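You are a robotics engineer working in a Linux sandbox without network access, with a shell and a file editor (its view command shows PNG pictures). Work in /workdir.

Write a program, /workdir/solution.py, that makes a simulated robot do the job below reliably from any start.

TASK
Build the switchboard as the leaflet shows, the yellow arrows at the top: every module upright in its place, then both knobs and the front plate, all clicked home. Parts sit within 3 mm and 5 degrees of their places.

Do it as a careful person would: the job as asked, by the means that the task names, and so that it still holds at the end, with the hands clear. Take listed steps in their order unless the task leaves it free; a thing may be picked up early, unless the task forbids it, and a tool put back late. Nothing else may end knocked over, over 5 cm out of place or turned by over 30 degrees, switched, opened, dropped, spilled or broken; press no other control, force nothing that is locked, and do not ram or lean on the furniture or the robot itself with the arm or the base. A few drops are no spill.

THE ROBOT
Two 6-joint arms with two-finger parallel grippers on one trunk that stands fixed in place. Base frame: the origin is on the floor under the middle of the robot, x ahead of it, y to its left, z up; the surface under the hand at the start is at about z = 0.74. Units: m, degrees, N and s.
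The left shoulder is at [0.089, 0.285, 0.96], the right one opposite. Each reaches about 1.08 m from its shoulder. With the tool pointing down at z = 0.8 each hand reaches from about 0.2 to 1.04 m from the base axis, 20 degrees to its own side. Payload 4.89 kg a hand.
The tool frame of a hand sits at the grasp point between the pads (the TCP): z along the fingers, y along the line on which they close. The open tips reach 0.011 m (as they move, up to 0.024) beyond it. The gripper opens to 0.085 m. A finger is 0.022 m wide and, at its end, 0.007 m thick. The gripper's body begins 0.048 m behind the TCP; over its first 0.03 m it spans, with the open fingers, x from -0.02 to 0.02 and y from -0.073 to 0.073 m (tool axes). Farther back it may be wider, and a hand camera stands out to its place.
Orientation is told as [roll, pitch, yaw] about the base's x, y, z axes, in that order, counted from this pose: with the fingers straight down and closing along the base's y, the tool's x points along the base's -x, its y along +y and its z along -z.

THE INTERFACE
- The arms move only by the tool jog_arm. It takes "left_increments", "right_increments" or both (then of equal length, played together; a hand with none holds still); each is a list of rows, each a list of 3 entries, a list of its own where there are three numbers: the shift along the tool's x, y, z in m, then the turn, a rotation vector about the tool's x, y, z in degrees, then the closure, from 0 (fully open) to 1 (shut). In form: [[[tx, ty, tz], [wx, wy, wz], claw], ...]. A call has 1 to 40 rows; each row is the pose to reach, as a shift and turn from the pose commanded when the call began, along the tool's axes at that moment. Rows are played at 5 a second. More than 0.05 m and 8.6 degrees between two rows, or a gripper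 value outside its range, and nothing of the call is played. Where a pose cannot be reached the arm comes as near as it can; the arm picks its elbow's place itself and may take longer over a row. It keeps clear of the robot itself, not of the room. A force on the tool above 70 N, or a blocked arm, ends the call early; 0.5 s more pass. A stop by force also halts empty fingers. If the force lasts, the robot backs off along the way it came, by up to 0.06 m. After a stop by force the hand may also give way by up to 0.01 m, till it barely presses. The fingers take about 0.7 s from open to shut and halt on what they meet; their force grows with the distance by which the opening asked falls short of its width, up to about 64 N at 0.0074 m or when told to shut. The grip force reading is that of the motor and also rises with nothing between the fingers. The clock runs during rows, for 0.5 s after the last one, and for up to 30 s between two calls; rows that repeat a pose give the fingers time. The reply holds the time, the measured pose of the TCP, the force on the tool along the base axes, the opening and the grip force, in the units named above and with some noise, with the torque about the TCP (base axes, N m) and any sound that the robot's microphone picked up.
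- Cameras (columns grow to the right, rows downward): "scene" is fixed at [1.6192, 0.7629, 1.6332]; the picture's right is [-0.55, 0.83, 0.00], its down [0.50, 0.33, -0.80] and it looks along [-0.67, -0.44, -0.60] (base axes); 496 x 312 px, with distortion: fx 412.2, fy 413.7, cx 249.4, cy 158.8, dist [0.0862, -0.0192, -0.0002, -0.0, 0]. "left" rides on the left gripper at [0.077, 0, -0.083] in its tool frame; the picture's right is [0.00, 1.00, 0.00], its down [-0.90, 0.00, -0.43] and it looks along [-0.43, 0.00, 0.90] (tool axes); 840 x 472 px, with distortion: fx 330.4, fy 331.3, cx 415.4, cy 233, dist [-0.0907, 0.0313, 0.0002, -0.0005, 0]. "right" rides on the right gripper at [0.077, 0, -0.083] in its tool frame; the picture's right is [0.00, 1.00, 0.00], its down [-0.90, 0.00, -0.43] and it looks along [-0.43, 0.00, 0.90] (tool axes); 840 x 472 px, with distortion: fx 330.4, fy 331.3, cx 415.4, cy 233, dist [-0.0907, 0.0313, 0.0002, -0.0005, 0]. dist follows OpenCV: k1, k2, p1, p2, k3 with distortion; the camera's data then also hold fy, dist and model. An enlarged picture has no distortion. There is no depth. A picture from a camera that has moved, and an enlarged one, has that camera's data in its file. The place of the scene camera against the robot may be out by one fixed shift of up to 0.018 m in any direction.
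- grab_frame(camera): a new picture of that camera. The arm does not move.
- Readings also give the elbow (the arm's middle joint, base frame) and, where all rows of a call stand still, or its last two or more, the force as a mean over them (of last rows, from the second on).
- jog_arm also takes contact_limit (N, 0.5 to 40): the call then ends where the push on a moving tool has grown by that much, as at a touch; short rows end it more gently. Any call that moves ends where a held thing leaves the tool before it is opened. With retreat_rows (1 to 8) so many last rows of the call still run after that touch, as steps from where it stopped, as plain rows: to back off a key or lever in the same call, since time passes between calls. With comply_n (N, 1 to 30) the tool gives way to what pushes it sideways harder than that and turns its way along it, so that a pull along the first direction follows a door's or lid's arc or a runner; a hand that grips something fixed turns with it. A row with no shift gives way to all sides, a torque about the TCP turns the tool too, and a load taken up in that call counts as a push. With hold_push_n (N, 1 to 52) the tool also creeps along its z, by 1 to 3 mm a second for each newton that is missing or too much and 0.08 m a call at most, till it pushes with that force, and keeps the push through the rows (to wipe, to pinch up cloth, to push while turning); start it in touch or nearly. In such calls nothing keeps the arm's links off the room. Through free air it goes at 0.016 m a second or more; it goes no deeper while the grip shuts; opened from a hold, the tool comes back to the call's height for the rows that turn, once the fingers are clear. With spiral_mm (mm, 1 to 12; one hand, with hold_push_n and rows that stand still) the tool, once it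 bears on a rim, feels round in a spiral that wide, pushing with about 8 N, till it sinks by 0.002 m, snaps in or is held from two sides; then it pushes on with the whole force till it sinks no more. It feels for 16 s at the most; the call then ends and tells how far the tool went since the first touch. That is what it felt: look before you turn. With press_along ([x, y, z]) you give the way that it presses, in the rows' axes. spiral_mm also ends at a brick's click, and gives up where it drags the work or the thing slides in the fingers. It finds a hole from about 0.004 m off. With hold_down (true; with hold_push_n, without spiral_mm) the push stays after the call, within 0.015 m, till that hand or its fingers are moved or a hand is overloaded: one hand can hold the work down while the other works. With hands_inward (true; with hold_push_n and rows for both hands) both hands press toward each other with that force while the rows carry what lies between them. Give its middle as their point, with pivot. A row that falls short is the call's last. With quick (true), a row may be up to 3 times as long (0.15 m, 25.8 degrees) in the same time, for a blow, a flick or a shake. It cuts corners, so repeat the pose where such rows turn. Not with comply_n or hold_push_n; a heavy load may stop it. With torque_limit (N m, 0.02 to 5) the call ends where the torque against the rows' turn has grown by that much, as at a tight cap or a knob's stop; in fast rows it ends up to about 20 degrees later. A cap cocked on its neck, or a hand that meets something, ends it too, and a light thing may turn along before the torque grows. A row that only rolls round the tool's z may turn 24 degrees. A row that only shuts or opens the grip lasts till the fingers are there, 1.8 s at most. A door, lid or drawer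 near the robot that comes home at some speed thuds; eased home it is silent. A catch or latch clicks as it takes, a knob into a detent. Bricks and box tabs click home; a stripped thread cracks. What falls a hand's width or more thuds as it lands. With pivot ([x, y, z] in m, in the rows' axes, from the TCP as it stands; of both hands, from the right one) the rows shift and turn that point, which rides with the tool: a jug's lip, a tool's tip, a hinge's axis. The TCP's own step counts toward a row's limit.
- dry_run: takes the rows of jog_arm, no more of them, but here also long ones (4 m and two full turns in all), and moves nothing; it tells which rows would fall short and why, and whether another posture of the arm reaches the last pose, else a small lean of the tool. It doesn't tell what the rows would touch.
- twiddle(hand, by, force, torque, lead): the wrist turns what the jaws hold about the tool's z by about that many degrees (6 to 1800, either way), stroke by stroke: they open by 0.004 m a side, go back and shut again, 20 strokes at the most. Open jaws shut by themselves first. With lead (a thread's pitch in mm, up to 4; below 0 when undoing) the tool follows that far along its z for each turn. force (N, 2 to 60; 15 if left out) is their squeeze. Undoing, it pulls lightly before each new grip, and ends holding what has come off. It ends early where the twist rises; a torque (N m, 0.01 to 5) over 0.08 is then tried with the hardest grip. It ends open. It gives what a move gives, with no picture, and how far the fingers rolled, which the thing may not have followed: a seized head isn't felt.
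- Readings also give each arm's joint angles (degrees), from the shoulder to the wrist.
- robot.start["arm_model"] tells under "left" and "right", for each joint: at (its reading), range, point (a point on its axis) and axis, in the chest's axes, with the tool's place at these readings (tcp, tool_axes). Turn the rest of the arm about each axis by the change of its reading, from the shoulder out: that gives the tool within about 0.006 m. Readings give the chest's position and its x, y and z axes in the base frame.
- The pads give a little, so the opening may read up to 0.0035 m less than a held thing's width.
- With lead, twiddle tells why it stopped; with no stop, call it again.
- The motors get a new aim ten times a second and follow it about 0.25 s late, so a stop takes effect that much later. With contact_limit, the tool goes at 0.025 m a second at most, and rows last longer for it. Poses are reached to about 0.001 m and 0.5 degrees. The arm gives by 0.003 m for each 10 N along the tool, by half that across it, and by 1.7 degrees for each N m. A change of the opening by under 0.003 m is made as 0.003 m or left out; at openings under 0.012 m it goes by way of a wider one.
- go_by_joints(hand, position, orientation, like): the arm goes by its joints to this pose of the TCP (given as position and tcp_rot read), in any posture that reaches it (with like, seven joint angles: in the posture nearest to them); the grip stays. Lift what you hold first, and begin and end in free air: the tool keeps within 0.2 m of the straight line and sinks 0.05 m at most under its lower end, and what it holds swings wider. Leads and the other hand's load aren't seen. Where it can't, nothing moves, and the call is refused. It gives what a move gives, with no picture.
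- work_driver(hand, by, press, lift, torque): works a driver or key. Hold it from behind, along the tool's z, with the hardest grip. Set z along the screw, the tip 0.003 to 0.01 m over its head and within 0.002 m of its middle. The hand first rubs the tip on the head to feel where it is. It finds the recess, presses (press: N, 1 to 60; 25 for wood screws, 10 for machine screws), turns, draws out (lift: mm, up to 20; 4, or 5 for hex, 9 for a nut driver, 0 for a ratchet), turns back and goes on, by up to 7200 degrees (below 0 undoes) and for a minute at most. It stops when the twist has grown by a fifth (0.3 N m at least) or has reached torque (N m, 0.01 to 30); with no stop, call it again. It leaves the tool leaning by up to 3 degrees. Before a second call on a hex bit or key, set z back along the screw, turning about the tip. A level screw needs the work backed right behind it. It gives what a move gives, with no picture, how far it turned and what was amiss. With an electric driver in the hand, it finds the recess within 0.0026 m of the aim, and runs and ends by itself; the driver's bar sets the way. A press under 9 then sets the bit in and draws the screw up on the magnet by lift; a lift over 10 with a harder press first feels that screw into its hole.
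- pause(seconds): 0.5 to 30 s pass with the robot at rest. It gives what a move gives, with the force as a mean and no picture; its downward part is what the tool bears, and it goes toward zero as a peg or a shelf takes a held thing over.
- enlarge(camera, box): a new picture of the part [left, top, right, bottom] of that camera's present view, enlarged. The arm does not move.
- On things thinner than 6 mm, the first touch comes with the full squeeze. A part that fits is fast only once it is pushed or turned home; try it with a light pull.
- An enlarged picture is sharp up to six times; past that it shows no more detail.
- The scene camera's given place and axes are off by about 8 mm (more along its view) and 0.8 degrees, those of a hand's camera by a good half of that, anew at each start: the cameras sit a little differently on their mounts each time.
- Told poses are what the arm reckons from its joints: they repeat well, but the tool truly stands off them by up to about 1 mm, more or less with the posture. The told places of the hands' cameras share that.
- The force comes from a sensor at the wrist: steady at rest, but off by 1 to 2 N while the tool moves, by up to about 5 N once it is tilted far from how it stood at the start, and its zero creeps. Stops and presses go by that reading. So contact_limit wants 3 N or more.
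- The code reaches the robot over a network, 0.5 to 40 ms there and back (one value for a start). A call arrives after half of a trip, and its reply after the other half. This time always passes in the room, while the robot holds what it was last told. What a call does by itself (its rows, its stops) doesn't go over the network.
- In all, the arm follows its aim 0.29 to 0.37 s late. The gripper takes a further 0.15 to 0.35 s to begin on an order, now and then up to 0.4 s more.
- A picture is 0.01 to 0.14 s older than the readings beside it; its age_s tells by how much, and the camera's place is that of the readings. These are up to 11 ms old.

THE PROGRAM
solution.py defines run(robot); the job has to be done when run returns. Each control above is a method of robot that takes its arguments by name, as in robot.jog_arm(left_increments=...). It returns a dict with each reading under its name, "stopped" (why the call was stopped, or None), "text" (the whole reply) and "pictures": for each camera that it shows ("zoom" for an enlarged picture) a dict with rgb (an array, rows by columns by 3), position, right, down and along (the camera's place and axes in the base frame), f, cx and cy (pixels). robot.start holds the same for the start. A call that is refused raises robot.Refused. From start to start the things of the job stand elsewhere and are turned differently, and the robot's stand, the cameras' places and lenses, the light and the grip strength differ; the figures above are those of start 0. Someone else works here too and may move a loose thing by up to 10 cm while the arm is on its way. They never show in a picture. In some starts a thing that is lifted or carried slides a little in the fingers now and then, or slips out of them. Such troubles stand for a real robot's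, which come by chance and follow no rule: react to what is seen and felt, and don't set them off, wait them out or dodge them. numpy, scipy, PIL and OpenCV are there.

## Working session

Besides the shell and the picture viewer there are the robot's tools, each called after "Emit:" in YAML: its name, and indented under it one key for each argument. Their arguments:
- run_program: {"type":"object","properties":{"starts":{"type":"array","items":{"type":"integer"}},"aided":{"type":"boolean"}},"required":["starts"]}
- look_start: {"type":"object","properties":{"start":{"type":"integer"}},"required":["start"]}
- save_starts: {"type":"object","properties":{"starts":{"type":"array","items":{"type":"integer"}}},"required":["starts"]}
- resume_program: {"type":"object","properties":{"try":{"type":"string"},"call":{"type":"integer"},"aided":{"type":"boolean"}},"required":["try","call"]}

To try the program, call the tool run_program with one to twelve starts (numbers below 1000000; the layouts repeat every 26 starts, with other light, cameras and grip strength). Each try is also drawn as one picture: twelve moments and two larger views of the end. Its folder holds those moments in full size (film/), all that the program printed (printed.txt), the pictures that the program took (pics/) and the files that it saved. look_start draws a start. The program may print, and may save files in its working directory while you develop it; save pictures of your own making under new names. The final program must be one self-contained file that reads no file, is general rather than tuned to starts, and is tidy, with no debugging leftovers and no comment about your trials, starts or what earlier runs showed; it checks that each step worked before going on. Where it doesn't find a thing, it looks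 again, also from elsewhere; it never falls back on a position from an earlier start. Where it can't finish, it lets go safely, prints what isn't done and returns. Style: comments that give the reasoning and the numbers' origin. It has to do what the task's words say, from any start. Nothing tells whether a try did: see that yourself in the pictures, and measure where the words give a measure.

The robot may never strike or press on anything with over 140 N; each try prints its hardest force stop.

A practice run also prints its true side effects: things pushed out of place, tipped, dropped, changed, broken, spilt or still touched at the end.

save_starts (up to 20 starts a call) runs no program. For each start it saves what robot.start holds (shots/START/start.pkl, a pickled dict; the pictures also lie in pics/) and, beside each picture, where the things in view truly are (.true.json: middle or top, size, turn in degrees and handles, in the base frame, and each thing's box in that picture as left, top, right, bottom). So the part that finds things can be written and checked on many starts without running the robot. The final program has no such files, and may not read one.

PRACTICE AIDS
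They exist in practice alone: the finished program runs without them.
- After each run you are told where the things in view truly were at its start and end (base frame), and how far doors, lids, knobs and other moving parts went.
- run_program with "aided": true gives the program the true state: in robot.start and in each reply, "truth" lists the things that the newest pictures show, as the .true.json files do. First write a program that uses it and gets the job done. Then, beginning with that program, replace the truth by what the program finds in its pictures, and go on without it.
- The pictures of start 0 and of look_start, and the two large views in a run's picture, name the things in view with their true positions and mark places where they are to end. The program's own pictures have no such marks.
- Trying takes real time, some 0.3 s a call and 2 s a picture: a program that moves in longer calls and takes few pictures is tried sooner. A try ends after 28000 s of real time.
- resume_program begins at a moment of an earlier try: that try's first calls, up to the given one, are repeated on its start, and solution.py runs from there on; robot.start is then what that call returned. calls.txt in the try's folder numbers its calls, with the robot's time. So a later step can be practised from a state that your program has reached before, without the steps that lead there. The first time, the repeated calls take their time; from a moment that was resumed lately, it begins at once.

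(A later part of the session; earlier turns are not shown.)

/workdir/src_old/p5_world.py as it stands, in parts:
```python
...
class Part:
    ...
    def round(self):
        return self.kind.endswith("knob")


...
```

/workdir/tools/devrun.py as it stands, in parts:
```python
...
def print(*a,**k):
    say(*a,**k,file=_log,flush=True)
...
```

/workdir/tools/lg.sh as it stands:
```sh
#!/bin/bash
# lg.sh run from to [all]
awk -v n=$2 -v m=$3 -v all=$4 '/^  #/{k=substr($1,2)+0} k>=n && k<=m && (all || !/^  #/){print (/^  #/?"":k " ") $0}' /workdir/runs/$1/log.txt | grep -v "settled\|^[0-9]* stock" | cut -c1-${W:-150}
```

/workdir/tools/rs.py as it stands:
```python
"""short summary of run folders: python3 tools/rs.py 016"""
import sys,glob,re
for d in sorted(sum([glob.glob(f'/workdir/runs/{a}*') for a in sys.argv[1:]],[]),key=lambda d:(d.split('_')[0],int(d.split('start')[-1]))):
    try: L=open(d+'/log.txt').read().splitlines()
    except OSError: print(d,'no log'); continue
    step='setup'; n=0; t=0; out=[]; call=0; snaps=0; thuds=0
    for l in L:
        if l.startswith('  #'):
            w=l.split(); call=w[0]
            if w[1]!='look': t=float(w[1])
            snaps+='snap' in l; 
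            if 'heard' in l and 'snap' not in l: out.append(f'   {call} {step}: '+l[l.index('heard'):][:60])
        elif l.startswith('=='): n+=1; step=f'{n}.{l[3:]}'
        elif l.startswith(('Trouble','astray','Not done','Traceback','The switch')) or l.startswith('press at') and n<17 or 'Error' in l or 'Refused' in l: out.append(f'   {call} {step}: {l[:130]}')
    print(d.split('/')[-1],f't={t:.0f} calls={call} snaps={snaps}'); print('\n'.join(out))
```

Emit:
run_program:
  starts: [46,47,48,49,50,51,116,117,118,119,120,121]

```text
start 46: the program ran to its end; ended at 691 s after 404 calls; force stops 0; side effects: none; picture: runs/023_start46/film.png
truly, at the start (base frame, m): switchboard box middle [0.843, 0.093, 0.763], turned 77.0 degrees; two-way switch middle [0.547, 0.215, 0.758], turned 150.0 degrees; light switch middle [0.64, 0.256, 0.758], turned -168.0 degrees; light switch middle [0.533, 0.086, 0.758], turned -156.0 degrees; light switch middle [0.673, 0.054, 0.758], turned 180.0 degrees; bell push middle [0.7, 0.318, 0.751], turned -57.0 degrees; two-way switch middle [0.391, 0.159, 0.758], turned 169.0 degrees; fan regulator middle [0.799, 0.328, 0.762], turned 19.0 degrees; light switch middle [0.6, -0.044, 0.758], turned 165.0 degrees; light switch middle [0.536, 0.281, 0.751], turned -88.0 degrees; light dimmer middle [0.901, 0.25, 0.762], turned -60.0 degrees; five-pin insert middle [0.327, 0.247, 0.756], turned -82.0 degrees; power switch middle [0.489, 0.196, 0.758], turned 173.0 degrees; phone charger insert middle [0.44, 0.053, 0.75], turned -1.0 degrees; five-pin insert middle [0.66, 0.187, 0.756], turned -70.0 degrees; white fan knob middle [1.001, 0.342, 0.748], turned -16.0 degrees
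truly, at the end (base frame, m): switchboard box middle [0.822, 0.105, 0.763], turned 77.0 degrees; two-way switch middle [0.745, 0.065, 0.783], turned 77.0 degrees; light switch middle [0.75, 0.087, 0.783], turned 77.0 degrees; light switch middle [0.76, 0.131, 0.783], turned 77.0 degrees; light switch middle [0.755, 0.109, 0.783], turned 77.0 degrees; bell push middle [0.765, 0.153, 0.783], turned 77.0 degrees; two-way switch middle [0.77, 0.175, 0.783], turned 77.0 degrees; fan regulator middle [0.812, 0.061, 0.787], turned 77.0 degrees; light switch middle [0.82, 0.094, 0.783], turned 77.0 degrees; light switch middle [0.825, 0.116, 0.783], turned 77.0 degrees; light dimmer middle [0.832, 0.149, 0.787], turned 77.0 degrees; five-pin insert middle [0.876, 0.047, 0.781], turned 77.0 degrees; power switch middle [0.884, 0.079, 0.783], turned 77.0 degrees; phone charger insert middle [0.889, 0.101, 0.781], turned 77.0 degrees; five-pin insert middle [0.897, 0.134, 0.781], turned 77.0 degrees; white fan knob middle [0.812, 0.061, 0.806], turned -28.0 degrees

start 47: the program ran to its end; ended at 716 s after 399 calls; force stops 0; side effects: none; picture: runs/023_start47/film.png
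truly, at the start (base frame, m): switchboard box middle [0.886, 0.282, 0.763], turned -137.0 degrees; two-way switch middle [0.814, 0.124, 0.758], turned -129.0 degrees; light switch middle [0.689, 0.249, 0.751], turned 124.0 degrees; light switch middle [0.635, 0.069, 0.751], turned 45.0 degrees; light switch middle [0.88, 0.046, 0.758], turned -158.0 degrees; bell push middle [0.62, 0.208, 0.751], turned 172.0 degrees; two-way switch middle [0.562, -0.025, 0.751], turned 11.0 degrees; fan regulator middle [0.727, 0.188, 0.762], turned 12.0 degrees; light switch middle [0.807, 0.038, 0.758], turned -119.0 degrees; light switch middle [0.657, 0.114, 0.758], turned -129.0 degrees; light dimmer middle [0.952, 0.114, 0.762], turned -6.0 degrees; five-pin insert middle [0.759, 0.093, 0.756], turned 143.0 degrees; power switch middle [0.545, 0.108, 0.758], turned -150.0 degrees; phone charger insert middle [0.727, 0.347, 0.75], turned 60.0 degrees; five-pin insert middle [0.484, 0.068, 0.756], turned -77.0 degrees; white fan knob middle [0.893, 0.491, 0.748], turned -127.0 degrees
truly, at the end (base frame, m): switchboard box middle [0.89, 0.281, 0.763], turned -137.0 degrees; two-way switch middle [0.976, 0.271, 0.783], turned -137.0 degrees; light switch middle [0.898, 0.289, 0.783], turned -137.0 degrees; light switch middle [0.882, 0.273, 0.783], turned -137.0 degrees; light switch middle [0.959, 0.256, 0.783], turned -137.0 degrees; bell push middle [0.91, 0.21, 0.783], turned -137.0 degrees; two-way switch middle [0.894, 0.194, 0.783], turned -137.0 degrees; fan regulator middle [0.923, 0.312, 0.787], turned -137.0 degrees; light switch middle [0.926, 0.225, 0.783], turned -137.0 degrees; light switch middle [0.943, 0.24, 0.783], turned -137.0 degrees; light dimmer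 middle [0.857, 0.25, 0.787], turned -137.0 degrees; five-pin insert middle [0.812, 0.299, 0.781], turned -137.0 degrees; power switch middle [0.853, 0.337, 0.783], turned -137.0 degrees; phone charger insert middle [0.837, 0.322, 0.781], turned -137.0 degrees; five-pin insert middle [0.878, 0.36, 0.781], turned -137.0 degrees; white fan knob middle [0.923, 0.312, 0.806], turned -117.0 degrees

start 48: the program ran to its end; ended at 791 s after 431 calls; force stops 0; side effects: none; picture: runs/023_start48/film.png
truly, at the start (base frame, m): switchboard box middle [0.852, 0.049, 0.763], turned -80.0 degrees; two-way switch middle [0.678, 0.164, 0.758], turned 173.0 degrees; light switch middle [0.584, 0.247, 0.758], turned 157.0 degrees; light switch middle [0.571, 0.145, 0.751], turned -37.0 degrees; light switch middle [0.673, 0.058, 0.751], turned -46.0 degrees; bell push middle [0.324, 0.312, 0.751], turned 120.0 degrees; two-way switch middle [0.459, 0.089, 0.758], turned -178.0 degrees; fan regulator middle [0.536, -0.07, 0.762], turned 144.0 degrees; light switch middle [0.587, 0.071, 0.758], turned 144.0 degrees; light switch middle [0.491, 0.333, 0.758], turned -174.0 degrees; light dimmer middle [0.579, 0.318, 0.762], turned 102.0 degrees; five-pin insert middle [0.619, -0.034, 0.756], turned -61.0 degrees; power switch middle [0.424, 0.267, 0.758], turned -168.0 degrees; phone charger insert middle [0.761, 0.295, 0.75], turned -71.0 degrees; five-pin insert middle [0.33, 0.176, 0.756], turned -112.0 degrees; white fan knob middle [1.0, 0.304, 0.748], turned -168.0 degrees
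truly, at the end (base frame, m): switchboard box middle [0.825, 0.064, 0.763], turned -80.0 degrees; two-way switch middle [0.9, 0.02, 0.783], turned -80.0 degrees; light switch middle [0.888, 0.087, 0.784], turned -80.0 degrees; light switch middle [0.823, 0.075, 0.783], turned -80.0 degrees; light switch middle [0.827, 0.053, 0.783], turned -80.0 degrees; bell push middle [0.896, 0.042, 0.783], turned -80.0 degrees; two-way switch middle [0.88, 0.131, 0.783], turned -80.0 degrees; fan regulator middle [0.817, 0.108, 0.787], turned -80.0 degrees; light switch middle [0.892, 0.064, 0.783], turned -80.0 degrees; light switch middle [0.884, 0.109, 0.783], turned -80.0 degrees; light dimmer middle [0.833, 0.02, 0.787], turned -80.0 degrees; five-pin insert middle [0.752, 0.097, 0.781], turned -80.0 degrees; power switch middle [0.758, 0.064, 0.783], turned -80.0 degrees; phone charger insert middle [0.762, 0.041, 0.781], turned -80.0 degrees; five-pin insert middle [0.768, 0.008, 0.781], turned -80.0 degrees; white fan knob middle [0.817, 0.108, 0.806], turned -162.0 degrees

start 49: the program ran to its end; ended at 688 s after 404 calls; force stops 0; side effects: none; picture: runs/023_start49/film.png
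truly, at the start (base frame, m): switchboard box middle [0.831, 0.123, 0.763], turned -97.0 degrees; two-way switch middle [0.571, 0.229, 0.751], turned 16.0 degrees; light switch middle [0.645, 0.317, 0.758], turned -161.0 degrees; light switch middle [0.504, 0.129, 0.758], turned -158.0 degrees; light switch middle [0.586, 0.118, 0.758], turned 152.0 degrees; bell push middle [0.284, 0.293, 0.751], turned -149.0 degrees; two-way switch middle [0.505, 0.022, 0.751], turned 44.0 degrees; fan regulator middle [0.655, 0.139, 0.762], turned -34.0 degrees; light switch middle [0.673, 0.062, 0.758], turned 148.0 degrees; light switch middle [0.495, 0.277, 0.758], turned -169.0 degrees; light dimmer middle [0.755, 0.316, 0.762], turned 60.0 degrees; five-pin insert middle [0.845, 0.294, 0.756], turned -143.0 degrees; power switch middle [0.409, 0.221, 0.751], turned -104.0 degrees; phone charger insert middle [0.644, 0.214, 0.75], turned 17.0 degrees; five-pin insert middle [0.609, -0.036, 0.756], turned -171.0 degrees; white fan knob middle [0.93, 0.334, 0.748], turned 89.0 degrees
truly, at the end (base frame, m): switchboard box middle [0.844, 0.125, 0.763], turned -97.0 degrees; two-way switch middle [0.916, 0.173, 0.783], turned -97.0 degrees; light switch middle [0.913, 0.151, 0.783], turned -98.0 degrees; light switch middle [0.845, 0.136, 0.783], turned -97.0 degrees; light switch middle [0.842, 0.114, 0.783], turned -97.0 degrees; bell push middle [0.905, 0.084, 0.783], turned -97.0 degrees; two-way switch middle [0.902, 0.061, 0.783], turned -97.0 degrees; fan regulator middle [0.849, 0.17, 0.787], turned -97.0 degrees; light switch middle [0.908, 0.106, 0.783], turned -97.0 degrees; light switch middle [0.911, 0.128, 0.783], turned -97.0 degrees; light dimmer middle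 [0.838, 0.081, 0.787], turned -97.0 degrees; five-pin insert middle [0.784, 0.178, 0.781], turned -97.0 degrees; power switch middle [0.78, 0.145, 0.783], turned -97.0 degrees; phone charger insert middle [0.777, 0.122, 0.781], turned -97.0 degrees; five-pin insert middle [0.773, 0.089, 0.781], turned -97.0 degrees; white fan knob middle [0.849, 0.17, 0.806], turned 82.0 degrees

start 50: the program ran to its end; ended at 704 s after 401 calls; force stops 0; side effects: none; picture: runs/023_start50/film.png
truly, at the start (base frame, m): switchboard box middle [0.833, 0.082, 0.763], turned 87.0 degrees; two-way switch middle [0.579, 0.233, 0.758], turned -157.0 degrees; light switch middle [0.72, 0.242, 0.758], turned 163.0 degrees; light switch middle [0.518, 0.075, 0.758], turned 154.0 degrees; light switch middle [0.69, 0.003, 0.758], turned -166.0 degrees; bell push middle [0.386, 0.282, 0.751], turned -67.0 degrees; two-way switch middle [0.434, 0.148, 0.758], turned -152.0 degrees; fan regulator middle [0.641, 0.219, 0.762], turned 4.0 degrees; light switch middle [0.667, 0.083, 0.758], turned 135.0 degrees; light switch middle [0.501, 0.3, 0.758], turned 162.0 degrees; light dimmer middle [0.353, 0.124, 0.762], turned 170.0 degrees; five-pin insert middle [0.59, 0.332, 0.756], turned 88.0 degrees; power switch middle [0.503, 0.211, 0.758], turned 177.0 degrees; phone charger insert middle [0.834, 0.245, 0.75], turned 51.0 degrees; five-pin insert middle [0.347, 0.209, 0.756], turned 66.0 degrees; white fan knob middle [0.947, 0.299, 0.748], turned 126.0 degrees
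truly, at the end (base frame, m): switchboard box middle [0.812, 0.097, 0.763], turned 87.0 degrees; two-way switch middle [0.744, 0.043, 0.783], turned 87.0 degrees; light switch middle [0.812, 0.085, 0.783], turned 87.0 degrees; light switch middle [0.813, 0.108, 0.783], turned 87.0 degrees; light switch middle [0.746, 0.088, 0.783], turned 87.0 degrees; bell push middle [0.748, 0.133, 0.783], turned 87.0 degrees; two-way switch middle [0.749, 0.156, 0.783], turned 87.0 degrees; fan regulator middle [0.81, 0.052, 0.787], turned 87.0 degrees; light switch middle [0.747, 0.111, 0.783], turned 87.0 degrees; light switch middle [0.745, 0.066, 0.783], turned 87.0 degrees; light dimmer middle [0.814, 0.141, 0.787], turned 87.0 degrees; five-pin insert middle [0.876, 0.048, 0.781], turned 87.0 degrees; power switch middle [0.878, 0.082, 0.783], turned 87.0 degrees; phone charger insert middle [0.879, 0.105, 0.781], turned 87.0 degrees; five-pin insert middle [0.88, 0.138, 0.781], turned 87.0 degrees; white fan knob middle [0.81, 0.052, 0.806], turned 123.0 degrees

start 51: the program ran to its end; ended at 695 s after 394 calls; force stops 0; side effects: none; picture: runs/023_start51/film.png
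truly, at the start (base frame, m): switchboard box middle [0.834, 0.258, 0.763], turned 95.0 degrees; two-way switch middle [0.624, 0.157, 0.758], turned -177.0 degrees; light switch middle [0.617, 0.249, 0.758], turned 164.0 degrees; light switch middle [0.538, 0.129, 0.751], turned -8.0 degrees; light switch middle [0.699, 0.117, 0.758], turned 158.0 degrees; bell push middle [0.516, -0.092, 0.751], turned -111.0 degrees; two-way switch middle [0.413, 0.001, 0.758], turned 154.0 degrees; fan regulator middle [0.875, 0.056, 0.762], turned 139.0 degrees; light switch middle [0.634, 0.085, 0.758], turned -161.0 degrees; light switch middle [0.453, 0.156, 0.758], turned 164.0 degrees; light dimmer middle [0.495, 0.231, 0.762], turned 171.0 degrees; five-pin insert middle [0.78, 0.083, 0.756], turned 92.0 degrees; power switch middle [0.402, 0.225, 0.758], turned 165.0 degrees; phone charger insert middle [0.691, -0.018, 0.75], turned 145.0 degrees; five-pin insert middle [0.789, -0.008, 0.756], turned 89.0 degrees; white fan knob middle [1.008, 0.333, 0.748], turned -145.0 degrees
truly, at the end (base frame, m): switchboard box middle [0.843, 0.258, 0.763], turned 95.0 degrees; two-way switch middle [0.773, 0.308, 0.783], turned 95.0 degrees; light switch middle [0.779, 0.241, 0.783], turned 95.0 degrees; light switch middle [0.843, 0.269, 0.783], turned 95.0 degrees; light switch middle [0.844, 0.247, 0.783], turned 95.0 degrees; bell push middle [0.775, 0.286, 0.783], turned 95.0 degrees; two-way switch middle [0.783, 0.196, 0.783], turned 95.0 degrees; fan regulator middle [0.847, 0.213, 0.787], turned 95.0 degrees; light switch middle [0.777, 0.263, 0.783], turned 95.0 degrees; light switch middle [0.781, 0.219, 0.783], turned 95.0 degrees; light dimmer middle [0.84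, 0.303, 0.787], turned 95.0 degrees; five-pin insert middle [0.913, 0.219, 0.781], turned 95.0 degrees; power switch middle [0.91, 0.253, 0.783], turned 95.0 degrees; phone charger insert middle [0.908, 0.275, 0.781], turned 95.0 degrees; five-pin insert middle [0.905, 0.309, 0.781], turned 95.0 degrees; white fan knob middle [0.847, 0.213, 0.806], turned -171.0 degrees

start 116: the program ran to its end; ended at 818 s after 442 calls; force stops 0; side effects: none; picture: runs/023_start116/film.png
truly, at the start (base frame, m): switchboard box middle [0.874, 0.249, 0.763], turned 179.0 degrees; two-way switch middle [0.561, 0.272, 0.758], turned 169.0 degrees; light switch middle [0.726, 0.302, 0.751], turned 152.0 degrees; light switch middle [0.499, 0.081, 0.751], turned 172.0 degrees; light switch middle [0.741, 0.012, 0.751], turned -83.0 degrees; bell push middle [0.347, 0.057, 0.751], turned -28.0 degrees; two-way switch middle [0.415, 0.15, 0.751], turned 70.0 degrees; fan regulator middle [0.849, 0.067, 0.762], turned 166.0 degrees; light switch middle [0.675, 0.024, 0.758], turned -169.0 degrees; light switch middle [0.53, 0.181, 0.758], turned 156.0 degrees; light dimmer middle [0.756, 0.087, 0.762], turned 68.0 degrees; five-pin insert middle [0.622, 0.138, 0.756], turned 172.0 degrees; power switch middle [0.441, 0.241, 0.758], turned 165.0 degrees; phone charger insert middle [0.862, 0.002, 0.75], turned 82.0 degrees; five-pin insert middle [0.482, -0.074, 0.756], turned -44.0 degrees; white fan knob middle [1.008, 0.289, 0.748], turned 70.0 degrees
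truly, at the end (base frame, m): switchboard box middle [0.876, 0.248, 0.763], turned 179.0 degrees; two-way switch middle [0.931, 0.182, 0.783], turned 179.0 degrees; light switch middle [0.864, 0.183, 0.783], turned 180.0 degrees; light switch middle [0.865, 0.249, 0.783], turned 179.0 degrees; light switch middle [0.887, 0.248, 0.783], turned 179.0 degrees; bell push middle [0.841, 0.183, 0.783], turned 179.0 degrees; two-way switch middle [0.819, 0.183, 0.783], turned 179.0 degrees; fan regulator middle [0.921, 0.248, 0.787], turned 179.0 degrees; light switch middle [0.909, 0.182, 0.783], turned 179.0 degrees; light switch middle [0.886, 0.182, 0.783], turned 179.0 degrees; light dimmer middle [0.831, 0.249, 0.787], turned 179.0 degrees; five-pin insert middle [0.922, 0.314, 0.781], turned 179.0 degrees; power switch middle [0.888, 0.314, 0.783], turned 179.0 degrees; phone charger insert middle [0.866, 0.315, 0.781], turned 179.0 degrees; five-pin insert middle [0.832, 0.315, 0.781], turned 179.0 degrees; white fan knob middle [0.921, 0.248, 0.806], turned 71.0 degrees

start 117: the program ran to its end; ended at 1012 s after 550 calls; force stops 0; side effects: none; picture: runs/023_start117/film.png
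truly, at the start (base frame, m): switchboard box middle [0.8, 0.051, 0.763], turned 180.0 degrees; two-way switch middle [0.658, 0.213, 0.751], turned -175.0 degrees; light switch middle [0.638, 0.307, 0.751], turned -82.0 degrees; light switch middle [0.583, 0.218, 0.758], turned 177.0 degrees; light switch middle [0.655, 0.028, 0.751], turned -110.0 degrees; bell push middle [0.516, 0.181, 0.751], turned -149.0 degrees; two-way switch middle [0.543, -0.004, 0.758], turned -169.0 degrees; fan regulator middle [0.911, 0.292, 0.762], turned 73.0 degrees; light switch middle [0.515, 0.106, 0.751], turned -73.0 degrees; light switch middle [0.514, 0.278, 0.758], turned 149.0 degrees; light dimmer middle [0.596, 0.149, 0.762], turned 172.0 degrees; five-pin insert middle [0.384, 0.312, 0.756], turned -38.0 degrees; power switch middle [0.398, 0.233, 0.758], turned 154.0 degrees; phone charger insert middle [0.772, 0.205, 0.75], turned -44.0 degrees; five-pin insert middle [0.762, 0.285, 0.756], turned -106.0 degrees; white fan knob middle [1.016, 0.307, 0.748], turned 104.0 degrees
truly, at the end (base frame, m): switchboard box middle [0.811, 0.047, 0.763], turned 180.0 degrees; two-way switch middle [0.754, -0.019, 0.783], turned 180.0 degrees; light switch middle [0.799, -0.019, 0.783], turned 180.0 degrees; light switch middle [0.822, -0.019, 0.783], turned 180.0 degrees; light switch middle [0.822, 0.047, 0.783], turned 180.0 degrees; bell push middle [0.777, -0.019, 0.783], turned 180.0 degrees; two-way switch middle [0.867, -0.019, 0.783], turned 180.0 degrees; fan regulator middle [0.856, 0.047, 0.787], turned 180.0 degrees; light switch middle [0.799, 0.047, 0.783], turned 180.0 degrees; light switch middle [0.844, -0.019, 0.783], turned 180.0 degrees; light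 dimmer middle [0.766, 0.047, 0.787], turned 180.0 degrees; five-pin insert middle [0.856, 0.113, 0.781], turned 180.0 degrees; power switch middle [0.822, 0.113, 0.783], turned -180.0 degrees; phone charger insert middle [0.799, 0.113, 0.781], turned 180.0 degrees; five-pin insert middle [0.766, 0.113, 0.781], turned 180.0 degrees; white fan knob middle [0.856, 0.047, 0.806], turned 103.0 degrees

start 118: the program ran to its end; ended at 691 s after 390 calls; force stops 0; side effects: none; picture: runs/023_start118/film.png
truly, at the start (base frame, m): switchboard box middle [0.86, 0.133, 0.763], turned 169.0 degrees; two-way switch middle [0.544, 0.207, 0.758], turned 154.0 degrees; light switch middle [0.703, 0.285, 0.758], turned -173.0 degrees; light switch middle [0.538, 0.122, 0.751], turned 138.0 degrees; light switch middle [0.671, 0.075, 0.751], turned 145.0 degrees; bell push middle [0.628, 0.18, 0.751], turned -26.0 degrees; two-way switch middle [0.414, 0.058, 0.758], turned -155.0 degrees; fan regulator middle [0.892, 0.306, 0.762], turned 176.0 degrees; light switch middle [0.614, 0.053, 0.758], turned 179.0 degrees; light switch middle [0.643, 0.296, 0.758], turned 153.0 degrees; light dimmer middle [0.315, 0.278, 0.762], turned 30.0 degrees; five-pin insert middle [0.502, -0.014, 0.756], turned 107.0 degrees; power switch middle [0.453, 0.207, 0.758], turned 176.0 degrees; phone charger insert middle [0.406, 0.283, 0.75], turned -139.0 degrees; five-pin insert middle [0.599, -0.027, 0.756], turned -65.0 degrees; white fan knob middle [0.964, 0.344, 0.748], turned 174.0 degrees
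truly, at the end (base frame, m): switchboard box middle [0.869, 0.131, 0.763], turned 169.0 degrees; two-way switch middle [0.802, 0.076, 0.783], turned 169.0 degrees; light switch middle [0.868, 0.064, 0.783], turned 169.0 degrees; light switch middle [0.88, 0.129, 0.783], turned 169.0 degrees; light switch middle [0.858, 0.133, 0.783], turned 169.0 degrees; bell push middle [0.824, 0.072, 0.783], turned 169.0 degrees; two-way switch middle [0.912, 0.055, 0.783], turned 169.0 degrees; fan regulator middle [0.913, 0.122, 0.787], turned 169.0 degrees; light switch middle [0.846, 0.068, 0.783], turned 169.0 degrees; light switch middle [0.89, 0.06, 0.783], turned 169.0 degrees; light dimmer middle [0.825, 0.139, 0.787], turned 169.0 degrees; five-pin insert middle [0.926, 0.187, 0.781], turned 170.0 degrees; power switch middle [0.892, 0.193, 0.783], turned 169.0 degrees; phone charger insert middle [0.87, 0.198, 0.781], turned 169.0 degrees; five-pin insert middle [0.837, 0.204, 0.781], turned 169.0 degrees; white fan knob middle [0.913, 0.122, 0.806], turned 161.0 degrees

start 119: the program ran to its end; ended at 761 s after 431 calls; force stops 0; side effects: none; picture: runs/023_start119/film.png
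truly, at the start (base frame, m): switchboard box middle [0.861, 0.139, 0.763], turned 96.0 degrees; two-way switch middle [0.58, 0.264, 0.758], turned -176.0 degrees; light switch middle [0.616, 0.173, 0.758], turned 158.0 degrees; light switch middle [0.522, 0.115, 0.751], turned 152.0 degrees; light switch middle [0.668, 0.041, 0.751], turned 93.0 degrees; bell push middle [0.298, 0.217, 0.751], turned 24.0 degrees; two-way switch middle [0.514, 0.037, 0.758], turned 170.0 degrees; light switch middle [0.602, 0.074, 0.758], turned 135.0 degrees; light switch middle [0.536, 0.186, 0.758], turned 172.0 degrees; light dimmer middle [0.778, -0.027, 0.762], turned -57.0 degrees; five-pin insert middle [0.439, 0.321, 0.756], turned 157.0 degrees; power switch middle [0.446, 0.225, 0.751], turned -149.0 degrees; phone charger insert middle [0.861, 0.313, 0.75], turned -88.0 degrees; five-pin insert middle [0.323, 0.104, 0.756], turned 145.0 degrees; white fan knob middle [0.938, 0.275, 0.748], turned -57.0 degrees; black dimmer knob middle [1.035, 0.302, 0.748], turned 42.0 degrees
truly, at the end (base frame, m): switchboard box middle [0.836, 0.15, 0.763], turned 96.0 degrees; two-way switch middle [0.764, 0.199, 0.783], turned 96.0 degrees; light switch middle [0.771, 0.132, 0.783], turned 96.0 degrees; light switch middle [0.835, 0.162, 0.783], turned 96.0 degrees; light switch middle [0.837, 0.139, 0.783], turned 96.0 degrees; bell push middle [0.767, 0.177, 0.783], turned 96.0 degrees; two-way switch middle [0.776, 0.087, 0.783], turned 96.0 degrees; fan regulator middle [0.84, 0.106, 0.787], turned 96.0 degrees; light switch middle [0.774, 0.11, 0.783], turned 96.0 degrees; light switch middle [0.769, 0.155, 0.783], turned 96.0 degrees; light dimmer middle [0.831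, 0.195, 0.787], turned 96.0 degrees; five-pin insert middle [0.897, 0.202, 0.781], turned 96.0 degrees; power switch middle [0.903, 0.146, 0.783], turned 96.0 degrees; phone charger insert middle [0.9, 0.168, 0.781], turned 96.0 degrees; five-pin insert middle [0.906, 0.113, 0.781], turned 96.0 degrees; white fan knob middle [0.84, 0.106, 0.806], turned -48.0 degrees

start 120: the program ran to its end; ended at 933 s after 525 calls; force stops 0; side effects: none; picture: runs/023_start120/film.png
truly, at the start (base frame, m): switchboard box middle [0.833, 0.211, 0.763], turned 180.0 degrees; two-way switch middle [0.6, 0.374, 0.758], turned 142.0 degrees; light switch middle [0.667, 0.356, 0.751], turned -95.0 degrees; light switch middle [0.56, 0.207, 0.758], turned 169.0 degrees; light switch middle [0.759, 0.059, 0.751], turned -142.0 degrees; bell push middle [0.347, 0.305, 0.751], turned 10.0 degrees; two-way switch middle [0.442, 0.087, 0.758], turned 178.0 degrees; fan regulator middle [0.798, 0.377, 0.762], turned -41.0 degrees; light switch middle [0.618, 0.039, 0.751], turned 173.0 degrees; light switch middle [0.532, 0.295, 0.751], turned 158.0 degrees; light dimmer middle [0.452, 0.012, 0.762], turned -119.0 degrees; five-pin insert middle [0.668, 0.248, 0.756], turned -162.0 degrees; power switch middle [0.437, 0.32, 0.758], turned 146.0 degrees; phone charger insert middle [0.935, 0.053, 0.75], turned 1.0 degrees; five-pin insert middle [0.543, 0.085, 0.756], turned 82.0 degrees; white fan knob middle [0.902, 0.381, 0.748], turned -62.0 degrees
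truly, at the end (base frame, m): switchboard box middle [0.837, 0.211, 0.763], turned 180.0 degrees; two-way switch middle [0.781, 0.145, 0.783], turned -180.0 degrees; light switch middle [0.826, 0.211, 0.783], turned 180.0 degrees; light switch middle [0.871, 0.145, 0.783], turned 180.0 degrees; light switch middle [0.826, 0.145, 0.783], turned 180.0 degrees; bell push middle [0.803, 0.145, 0.783], turned -180.0 degrees; two-way switch middle [0.893, 0.145, 0.783], turned -180.0 degrees; fan regulator middle [0.882, 0.211, 0.787], turned 180.0 degrees; light switch middle [0.848, 0.145, 0.783], turned -180.0 degrees; light switch middle [0.848, 0.211, 0.783], turned 180.0 degrees; light dimmer middle [0.792, 0.211, 0.787], turned -180.0 degrees; five-pin insert middle [0.882, 0.277, 0.781], turned -180.0 degrees; power switch middle [0.848, 0.277, 0.783], turned 180.0 degrees; phone charger insert middle [0.826, 0.277, 0.781], turned 180.0 degrees; five-pin insert middle [0.792, 0.277, 0.781], turned 180.0 degrees; white fan knob middle [0.882, 0.211, 0.806], turned -68.0 degrees

start 121: the program ran to its end; ended at 663 s after 377 calls; force stops 0; side effects: none; picture: runs/023_start121/film.png
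truly, at the start (base frame, m): switchboard box middle [0.872, 0.323, 0.763], turned 47.0 degrees; two-way switch middle [0.624, 0.165, 0.758], turned -139.0 degrees; light switch middle [0.609, 0.317, 0.758], turned -156.0 degrees; light switch middle [0.619, 0.08, 0.758], turned -107.0 degrees; light switch middle [0.773, 0.193, 0.758], turned -137.0 degrees; bell push middle [0.707, 0.28, 0.751], turned -121.0 degrees; two-way switch middle [0.521, 0.0, 0.751], turned 25.0 degrees; fan regulator middle [0.738, 0.453, 0.762], turned 143.0 degrees; light switch middle [0.733, 0.08, 0.758], turned -144.0 degrees; light switch middle [0.573, 0.237, 0.758], turned -136.0 degrees; light dimmer middle [0.628, 0.389, 0.762], turned 124.0 degrees; five-pin insert middle [0.416, 0.142, 0.756], turned -76.0 degrees; power switch middle [0.541, 0.117, 0.758], turned -109.0 degrees; phone charger insert middle [0.707, 0.179, 0.75], turned 13.0 degrees; five-pin insert middle [0.7, -0.035, 0.756], turned -153.0 degrees; white fan knob middle [0.823, 0.556, 0.748], turned -163.0 degrees
truly, at the end (base frame, m): switchboard box middle [0.881, 0.324, 0.763], turned 47.0 degrees; two-way switch middle [0.794, 0.328, 0.783], turned 47.0 degrees; light switch middle [0.841, 0.377, 0.783], turned 47.0 degrees; light switch middle [0.825, 0.361, 0.783], turned 47.0 degrees; light switch middle [0.889, 0.332, 0.783], turned 46.0 degrees; bell push middle [0.856, 0.393, 0.783], turned 47.0 degrees; two-way switch middle [0.871, 0.41, 0.783], turned 47.0 degrees; fan regulator middle [0.85, 0.291, 0.787], turned 47.0 degrees; light switch middle [0.81, 0.344, 0.783], turned 47.0 degrees; light switch middle [0.873, 0.315, 0.783], turned 47.0 degrees; light dimmer middle [0.912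, 0.356, 0.787], turned 47.0 degrees; five-pin insert middle [0.96, 0.311, 0.781], turned 47.0 degrees; power switch middle [0.921, 0.27, 0.783], turned 47.0 degrees; phone charger insert middle [0.936, 0.286, 0.781], turned 47.0 degrees; five-pin insert middle [0.898, 0.246, 0.781], turned 47.0 degrees; white fan knob middle [0.85, 0.291, 0.806], turned 178.0 degrees
```

```bash
cd /workdir; python3 tools/rs.py 023 | grep -v "astray" | cut -c1-125
```

```text
023_start46 t=691 calls=#404 snaps=17
   #156 8.light switch: Trouble: the fingers didn't close on the light switch
   #401 17.front plate: The switchboard is built.
023_start47 t=716 calls=#399 snaps=17
   #252 12.power switch: Trouble: the fingers didn't close on the power switch
   #396 17.front plate: The switchboard is built.
023_start48 t=791 calls=#431 snaps=17
   #74 3.light switch: heard: pop
   #360 17.front plate: Trouble: stopped in row 2 (left hand): the held thing left the tool; the commanded pose is now the me
   #428 17.front plate: The switchboard is built.
023_start49 t=688 calls=#404 snaps=17
   #401 17.front plate: The switchboard is built.
023_start50 t=704 calls=#401 snaps=17
   #398 17.front plate: The switchboard is built.
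023_start51 t=695 calls=#394 snaps=17
   #391 17.front plate: The switchboard is built.
023_start116 t=818 calls=#442 snaps=17
   #439 17.front plate: The switchboard is built.
023_start117 t=1012 calls=#550 snaps=17
   #265 11.five-pin insert: Trouble: stopped in row 1 (left hand): the held thing left the tool; the commanded pose is now th
   #433 17.front plate: Trouble: stopped in row 16 (left hand): the held thing left the tool; the commanded pose is now the m
   #479 17.front plate: Trouble: stopped in row 11 (left hand): the held thing left the tool; the commanded pose is now the m
   #547 17.front plate: The switchboard is built.
023_start118 t=691 calls=#390 snaps=17
   #387 17.front plate: The switchboard is built.
023_start119 t=761 calls=#431 snaps=17
   #278 12.power switch: Trouble: something is in the way of the power switch
   #428 17.front plate: The switchboard is built.
023_start120 t=933 calls=#525 snaps=17
   #91 4.light switch: Trouble: the light switch isn't where it was
   #419 17.front plate: Trouble: stopped in row 2 (left hand): the held thing left the tool; the commanded pose is now the me
   #453 17.front plate: Trouble: stopped in row 2 (left hand): the held thing left the tool; the commanded pose is now the me
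   #522 17.front plate: The switchboard is built.
023_start121 t=663 calls=#377 snaps=17
   #211 11.five-pin insert: Trouble: stopped in row 2 (left hand): the held thing left the tool; the commanded pose is now th
   #374 17.front plate: The switchboard is built.
```

```bash
cd /workdir; W=330 tools/lg.sh 023_start48 62 78 1 | cut -c1-300; grep -n "heard" runs/023_start48/log.txt | awk '{print $2, $NF}' | tr '\n' ' '; grep -l "heard: pop" runs/0*/log.txt
```

```text
  #62 138.3 19 [-0.1914  0.2799 -0.0456]  [0.5994, 0.2396, 0.8706] [-0.3, 10.1, -23.1] F [0.8, -0.6, 0.2] [0.1, 0.12, 0.0] 0.0567 0.1
  #63 look
  #64 141.3 3 [-0.0005  0.0001  0.0502]  [0.5919, 0.2423, 0.8218] [0.2, 10.0, -23.5] F [0.2, -0.6, 0.1] [0.09, 0.06, 0.01] 0.0567 0.1
  #65 143.8 9 [0.0002 0.0002 0.0358] {'contact_limit': 5} [0.5864, 0.2449, 0.7865] [0.2, 9.9, -23.5] F [0.3, -0.6, 0.7] [0.09, 0.06, 0.02] 0.0567 0.1
  #66 145.3 1 [ 0.0003  0.0001 -0.    ]  [0.5856, 0.2456, 0.7867] [-0.3, 10.1, -23.5] F [0.2, -0.5, 0.4] [0.07, 0.05, 0.01] 0.0447 28.0
66 took light switch [0.5831 0.2464 0.7583] 0.0447 10
  #67 146.4 2 [ 0.0132 -0.0004 -0.0738]  [0.5859, 0.2456, 0.8615] [-0.3, 10.2, -23.5] F [-0.1, -0.1, -0.3] [0.03, 0.0, 0.0] 0.0447 28.5
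  #68 151.0 19 [-0.363  -0.0275 -0.0684]  [0.9142, 0.0738, 0.8645] [0.0, 10.2, 100.2] F [-0.6, -0.3, -0.2] [0.04, -0.08, 0.03] 0.0447 28.1
  #69 look
69 held light switch 0.86 [0.2978 0.1375 0.0694] [ 0.0518 -0.8633 -0.0006]
69 box [0.93 0.97] [0.3455 0.4355] 0.32
  #70 152.2 2 [-0.0037 -0.0001  0.0144]  [0.9139, 0.0756, 0.8504] [-0.7, 11.1, 100.0] F [-0.2, -0.5, 0.1] [0.06, -0.04, 0.03] 0.0447 29.0
  #71 154.7 12 [-0.0079  0.0005  0.0402] {'contact_limit': 5} [0.9139, 0.0751, 0.8235] [-0.6, 11.1, 100.0] F [0.4, -0.7, 0.7] [0.02, 0.0, -0.01] 0.0447 28.8 stopped in row 10 (left hand): the force on the tool changed by as much as was asked; the commanded pose now lies on the row's line, as far alo
71 proud 11.83078415499017
  #72 156.2 1 [ 0.  0. -0.]  [0.9139, 0.0752, 0.8235] [-0.6, 11.1, 100.0] F [0.1, -0.5, 0.5] [0.07, -0.01, 0.02] 0.0447 46.8
  #73 158.7 9 [0. 0. 0.] {'hold_push_n': 50} [0.9145, 0.0745, 0.81] [-0.2, 11.3, 100.1] F [-5.0, -2.9, 47.4] [0.21, 0.93, 0.06] 0.0447 47.8 heard: snap
73 pushed -1.669215845009786
  #74 161.4 1 [0. 0. 0.]  [0.9152, 0.0746, 0.8111] [-0.2, 11.3, 100.1] F [-0.4, -0.2, 0.1] [0.03, -0.06, 0.02] 0.0515 0.0 heard: pop
  #75 162.7 3 [ 0.0094  0.0008 -0.0497]  [0.9128, 0.0758, 0.8315] [-0.5, 10.5, 100.6] F [0.1, -0.5, -0.2] [0.05, 0.01, 0.0] 0.0515 0.0
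  #76 163.8 2 [ 0.0066 -0.0014 -0.0295]  [0.914, 0.0749, 0.8622] [-0.4, 11.2, 100.2] F [0.0, -0.7, 0.1] [0.1, -0.02, -0.01] 0.0515 0.0
76 == light switch
  #77 165.8 6 [ 0.0149  0.0613 -0.1052]  [0.8517, 0.0688, 0.9675] [0.1, -0.2, 90.0] F [0.3, -0.1, 0.2] [0.03, 0.05, -0.01] 0.0515 0.0
  #78 look
78 box [0.89 1.  ] [-0.2004  0.8805] -0.32
#43 snap #58 snap #73 snap #74 pop #98 snap #125 snap #140 snap #155 snap #182 snap #209 snap #224 snap #239 snap #254 snap #279 go #296 snap #312 snap #339 snap #412 snap runs/023_start48/log.txt
```

```bash
cd /workdir; W=330 tools/lg.sh 023_start46 150 166 1 | cut -c1-170;  W=330 tools/lg.sh 023_start47 246 252 1 | cut -c1-170; W=330 tools/lg.sh 023_start119 268 284 1 | cut -c1-170; grep -c "click home" runs/01[6-9]*/log.txt runs/02*/log.txt | grep -v ":0"; cat runs/0*/log.txt | grep -o "heard: [a-z, ]*" | sed 's/ stop.*//' | sort | uniq -c
```

```text
  #150 287.5 15 [ 0.1428  0.2123 -0.0104]  [0.5998, -0.0438, 0.8704] [0.4, 0.0, -14.8] F [0.5, -0.3, 0.1] [0.06, 0.07, 0.01] 0.0568 0.1
  #151 look
  #152 289.4 3 [-0.0002 -0.0007  0.0493]  [0.5998, -0.0433, 0.8209] [-0.3, 0.1, -14.7] F [0.5, -0.2, 0.0] [0.05, 0.07, 0.02] 0.0568 0.0
  #153 291.5 8 [-0.0004 -0.0006  0.0348] {'contact_limit': 5} [0.6, -0.0446, 0.7863] [0.1, -0.3, -14.7] F [-0.2, -0.9, 0.3] [0.14, -0.02, 0.02] 0.0568 0.1
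  #154 292.9 1 [0.0002 0.0004 0.0002]  [0.6001, -0.0446, 0.7863] [0.1, 0.4, -15.2] F [-0.1, -0.3, 0.3] [0.05, 0.0, 0.03] 0.0388 0.0
  #155 294.1 1 [0. 0. 0.]  [0.6001, -0.0447, 0.7863] [0.1, 0.4, -15.2] F [0.1, -0.2, 0.1] [0.03, 0.01, 0.02] 0.0568 0.1
  #156 295.5 4 [ 0.0009  0.0006 -0.0848]  [0.5991, -0.0436, 0.8714] [-0.4, -0.2, -14.7] F [0.0, -0.5, -0.2] [0.08, 0.01, 0.0] 0.0568 0.2
156 Trouble: the fingers didn't close on the light switch
  #157 296.3 1 [-0.  0.  0.]  [0.5991, -0.0436, 0.8713] [-0.3, -0.2, -14.7] F [0.2, -0.3, -0.2] [0.07, 0.02, 0.01] 0.0568 0.1
  #158 297.3 2 [-0.     -0.     -0.0087]  [0.5994, -0.0437, 0.8793] [-0.4, -0.2, -14.7] F [-0.1, 0.1, -0.8] [-0.01, -0.03, 0.0] 0.0568 0.0
  #159 299.1 6 [-0.0082  0.0013 -0.1205]  [0.6067, -0.044, 1.0] [0.3, -0.2, -0.1] F [-0.1, -0.2, -0.2] [0.04, -0.01, 0.0] 0.0568 0.0
  #160 look
  #161 301.7 10 [-0.2632  0.1358  0.0345]  [0.8706, 0.0916, 0.9672] [0.1, 0.1, 0.0] F [-0.2, -0.5, -0.4] [0.09, -0.05, 0.01] 0.0568 0.1
  #162 look
162 box [0.96 0.92] [ 0.7675 -0.0823] 0.09
162 recover True []
  #163 305.5 9 [ 0.2531 -0.0619  0.0964]  [0.6171, 0.0297, 0.8708] [0.0, 0.0, -16.1] F [0.4, 0.0, 0.0] [0.02, 0.05, 0.02] 0.0568 0.0
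  #164 look
  #165 307.4 3 [0.0003 0.0002 0.0497]  [0.617, 0.0289, 0.8215] [0.0, 0.1, -14.9] F [0.1, -0.4, -0.4] [0.07, 0.0, 0.01] 0.0568 0.2
  #166 309.8 9 [0.0003 0.001  0.0354] {'contact_limit': 5} [0.6167, 0.0303, 0.7856] [-0.3, -0.2, -15.4] F [-0.3, -0.6, -0.2] [0.09, -0.05, 0.02] 0.0568 0.1
  #246 459.0 13 [-0.4127 -0.0447 -0.014 ]  [0.5459, 0.1073, 0.8703] [0.2, -0.1, -149.4] F [0.8, 0.9, 0.2] [-0.12, 0.1, 0.0] 0.0568 0.0
  #247 look
  #248 461.0 3 [-0.0004 -0.0009  0.05  ]  [0.5446, 0.1074, 0.8206] [-0.2, 0.1, -149.9] F [0.5, -0.4, 0.9] [0.06, 0.08, 0.02] 0.0568 0.1
  #249 463.4 9 [0.0005 0.0001 0.0353] {'contact_limit': 5} [0.545, 0.1081, 0.7852] [0.2, -0.2, -149.4] F [0.3, -0.5, 0.4] [0.07, 0.04, 0.01] 0.0568 0.0
  #250 465.0 1 [-0.0001  0.0004 -0.0001]  [0.545, 0.108, 0.7852] [-0.3, 0.1, -149.4] F [0.2, -0.1, -0.1] [0.01, 0.02, 0.02] 0.0388 0.2
  #251 466.3 1 [-0.  0.  0.]  [0.545, 0.1081, 0.7852] [-0.3, 0.1, -149.4] F [0.4, -0.4, 0.2] [0.06, 0.04, 0.02] 0.0568 0.1
  #252 467.8 4 [ 0.     -0.0001 -0.0851]  [0.545, 0.1078, 0.8706] [0.3, -0.1, -149.4] F [0.1, -0.7, -0.1] [0.09, 0.0, 0.0] 0.0568 0.0
252 Trouble: the fingers didn't close on the power switch
  #268 491.5 2 [-0.0001 -0.0002 -0.0301]  [0.9032, 0.1131, 0.8623] [-0.3, 0.4, -84.0] F [0.7, -0.4, -0.6] [0.03, 0.1, -0.01] 0.0517 0.1
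268 == power switch
  #269 494.8 13 [ 0.1875 -0.3784  0.0302]  [0.5067, 0.2595, 0.8331] [0.4, -35.7, -149.6] F [0.6, -1.7, 0.2] [0.22, 0.07, -0.16] 0.0517 0.1
  #270 look
  #271 496.8 3 [-0.0124 -0.0021  0.049 ]  [0.4722, 0.2411, 0.8008] [0.0, -24.1, -148.9] F [0.4, -0.8, 0.6] [0.14, 0.05, -0.04] 0.0568 0.0
  #272 499.3 9 [ 0.0005 -0.0002  0.035 ] {'contact_limit': 5} [0.4609, 0.2338, 0.7681] [0.0, -24.1, -148.9] F [0.2, -1.0, 0.8] [0.17, -0.01, -0.04] 0.0568 0.1
  #273 500.8 1 [-0.0005 -0.0006 -0.0003]  [0.4599, 0.2349, 0.7692] [0.0, -24.1, -148.9] F [0.2, -0.7, 0.5] [0.12, 0.03, -0.03] 0.0449 45.0
273 took power switch [0.4455 0.2252 0.7502] 0.0449 29
  #274 501.9 2 [-0.0306  0.     -0.0685]  [0.4601, 0.2344, 0.8444] [0.0, -24.1, -148.9] F [0.2, -1.3, -0.5] [0.17, 0.04, -0.09] 0.0449 44.4
  #275 505.4 14 [-0.0343 -0.      0.0078]  [0.4301, 0.2163, 0.8509] [-0.3, 60.6, -150.4] F [-0.6, 2.2, -1.6] [-0.14, -0.24, -0.3] 0.0449 44.0
  #276 look
276 held power switch 0.91 [-1.5093 -0.3206 -0.0839] [-0.0191  0.5591 -0.2203]
  #277 506.3 1 [-0.0238  0.0004  0.0152]  [0.4319, 0.2174, 0.8227] [0.0, 60.0, -150.2] F [-0.5, 2.1, -1.1] [-0.16, -0.18, -0.26] 0.0449 44.7
  #278 508.8 14 [-0.0433 -0.      0.025 ] {'contact_limit': 4} [0.4322, 0.2168, 0.7946] [-0.1, 60.0, -150.2] F [-0.6, 2.0, -1.0] [-0.18, -0.17, -0.23] 0.0449 44.2
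278 put 16.89916646388778
278 Trouble: something is in the way of the power switch
  #279 509.6 1 [ 0. -0.  0.]  [0.4322, 0.2168, 0.7946] [-0.1, 60.0, -150.2] F [-0.7, 1.9, -1.2] [-0.17, -0.2, -0.23] 0.0449 44.5
  #280 510.9 3 [ 0.065  -0.0001 -0.0375]  [0.4319, 0.2178, 0.8691] [-0.1, 60.0, -150.2] F [0.0, 2.0, -2.0] [-0.1, -0.26, -0.23] 0.0449 44.7
  #281 512.4 4 [0.0078 0.0324 0.0462]  [0.4858, 0.2114, 0.8529] [-0.1, 60.0, -150.2] F [-1.1, 1.9, -1.8] [-0.13, -0.28, -0.28] 0.0449 45.1
  #282 look
282 held power switch 0.92 [-0.308   0.005   0.1239] [-0.0119  0.0216  0.0121]
  #283 513.3 1 [-0.0256 -0.      0.0153]  [0.4864, 0.2114, 0.8233] [-0.1, 60.0, -150.2] F [-0.3, 2.3, -1.3] [-0.17, -0.19, -0.26] 0.0449 44.8
  #284 516.7 14 [-0.0433  0.      0.025 ] {'contact_limit': 4} [0.4867, 0.2113, 0.7769] [0.0, 60.0, -150.2] F [-0.9, 1.7, -0.8] [-0.18, -0.21, -0.25] 0.0449 44.4 stopped 
284 put -1.159387831284442
      1 heard: pop
   1036 heard: snap
      5 heard: snap hardest press of base, trunk or arm so far
      3 heard: thud
      1 heard: thud, thud
```

```bash
cd /workdir; grep "^  #278 " runs/023_start119/log.txt | cut -c130-500; grep -l "hardest press of base" runs/0*/log.txt; grep -h -m1 "hardest press of base" runs/0*/log.txt | cut -c1-300; python3 - <<'EOF'
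import glob,re
import numpy as np
v=[]
for f in glob.glob('/workdir/runs/02*/log.txt'):
    for l in open(f):
        if l.startswith('put '): v.append((round(float(l.split()[1]),1),f.split('/')[-2]))
v.sort(); print(len(v),v[:5],v[-8:])
EOF
```

```text
[-0.18, -0.17, -0.23] 0.0449 44.2
runs/023_start116/log.txt
  #306 583.5 14 [-0.0437 -0.0002  0.0243] {'contact_limit': 4} [0.7892, 0.0624, 0.7759] [0.5, 60.9, -179.6] F [2.8, 0.9, 1.0] [0.03, 0.29, -0.14] 0.0448 25.4 the left forearm leant on something, up to 35 N hardest press of base, trunk or arm so far: 34 N stopped in row 14 (left hand): the force on t
266 [(-2.5, '023_start119'), (-2.4, '023_start117'), (-2.2, '020_start36'), (-2.2, '021_start41'), (-2.2, '023_start118')] [(1.4, '021_start42'), (1.6, '021_start42'), (1.8, '023_start121'), (2.2, '021_start45'), (2.9, '021_start42'), (3.2, '021_start40'), (5.9, '021_start41'), (16.9, '023_start119')]
```

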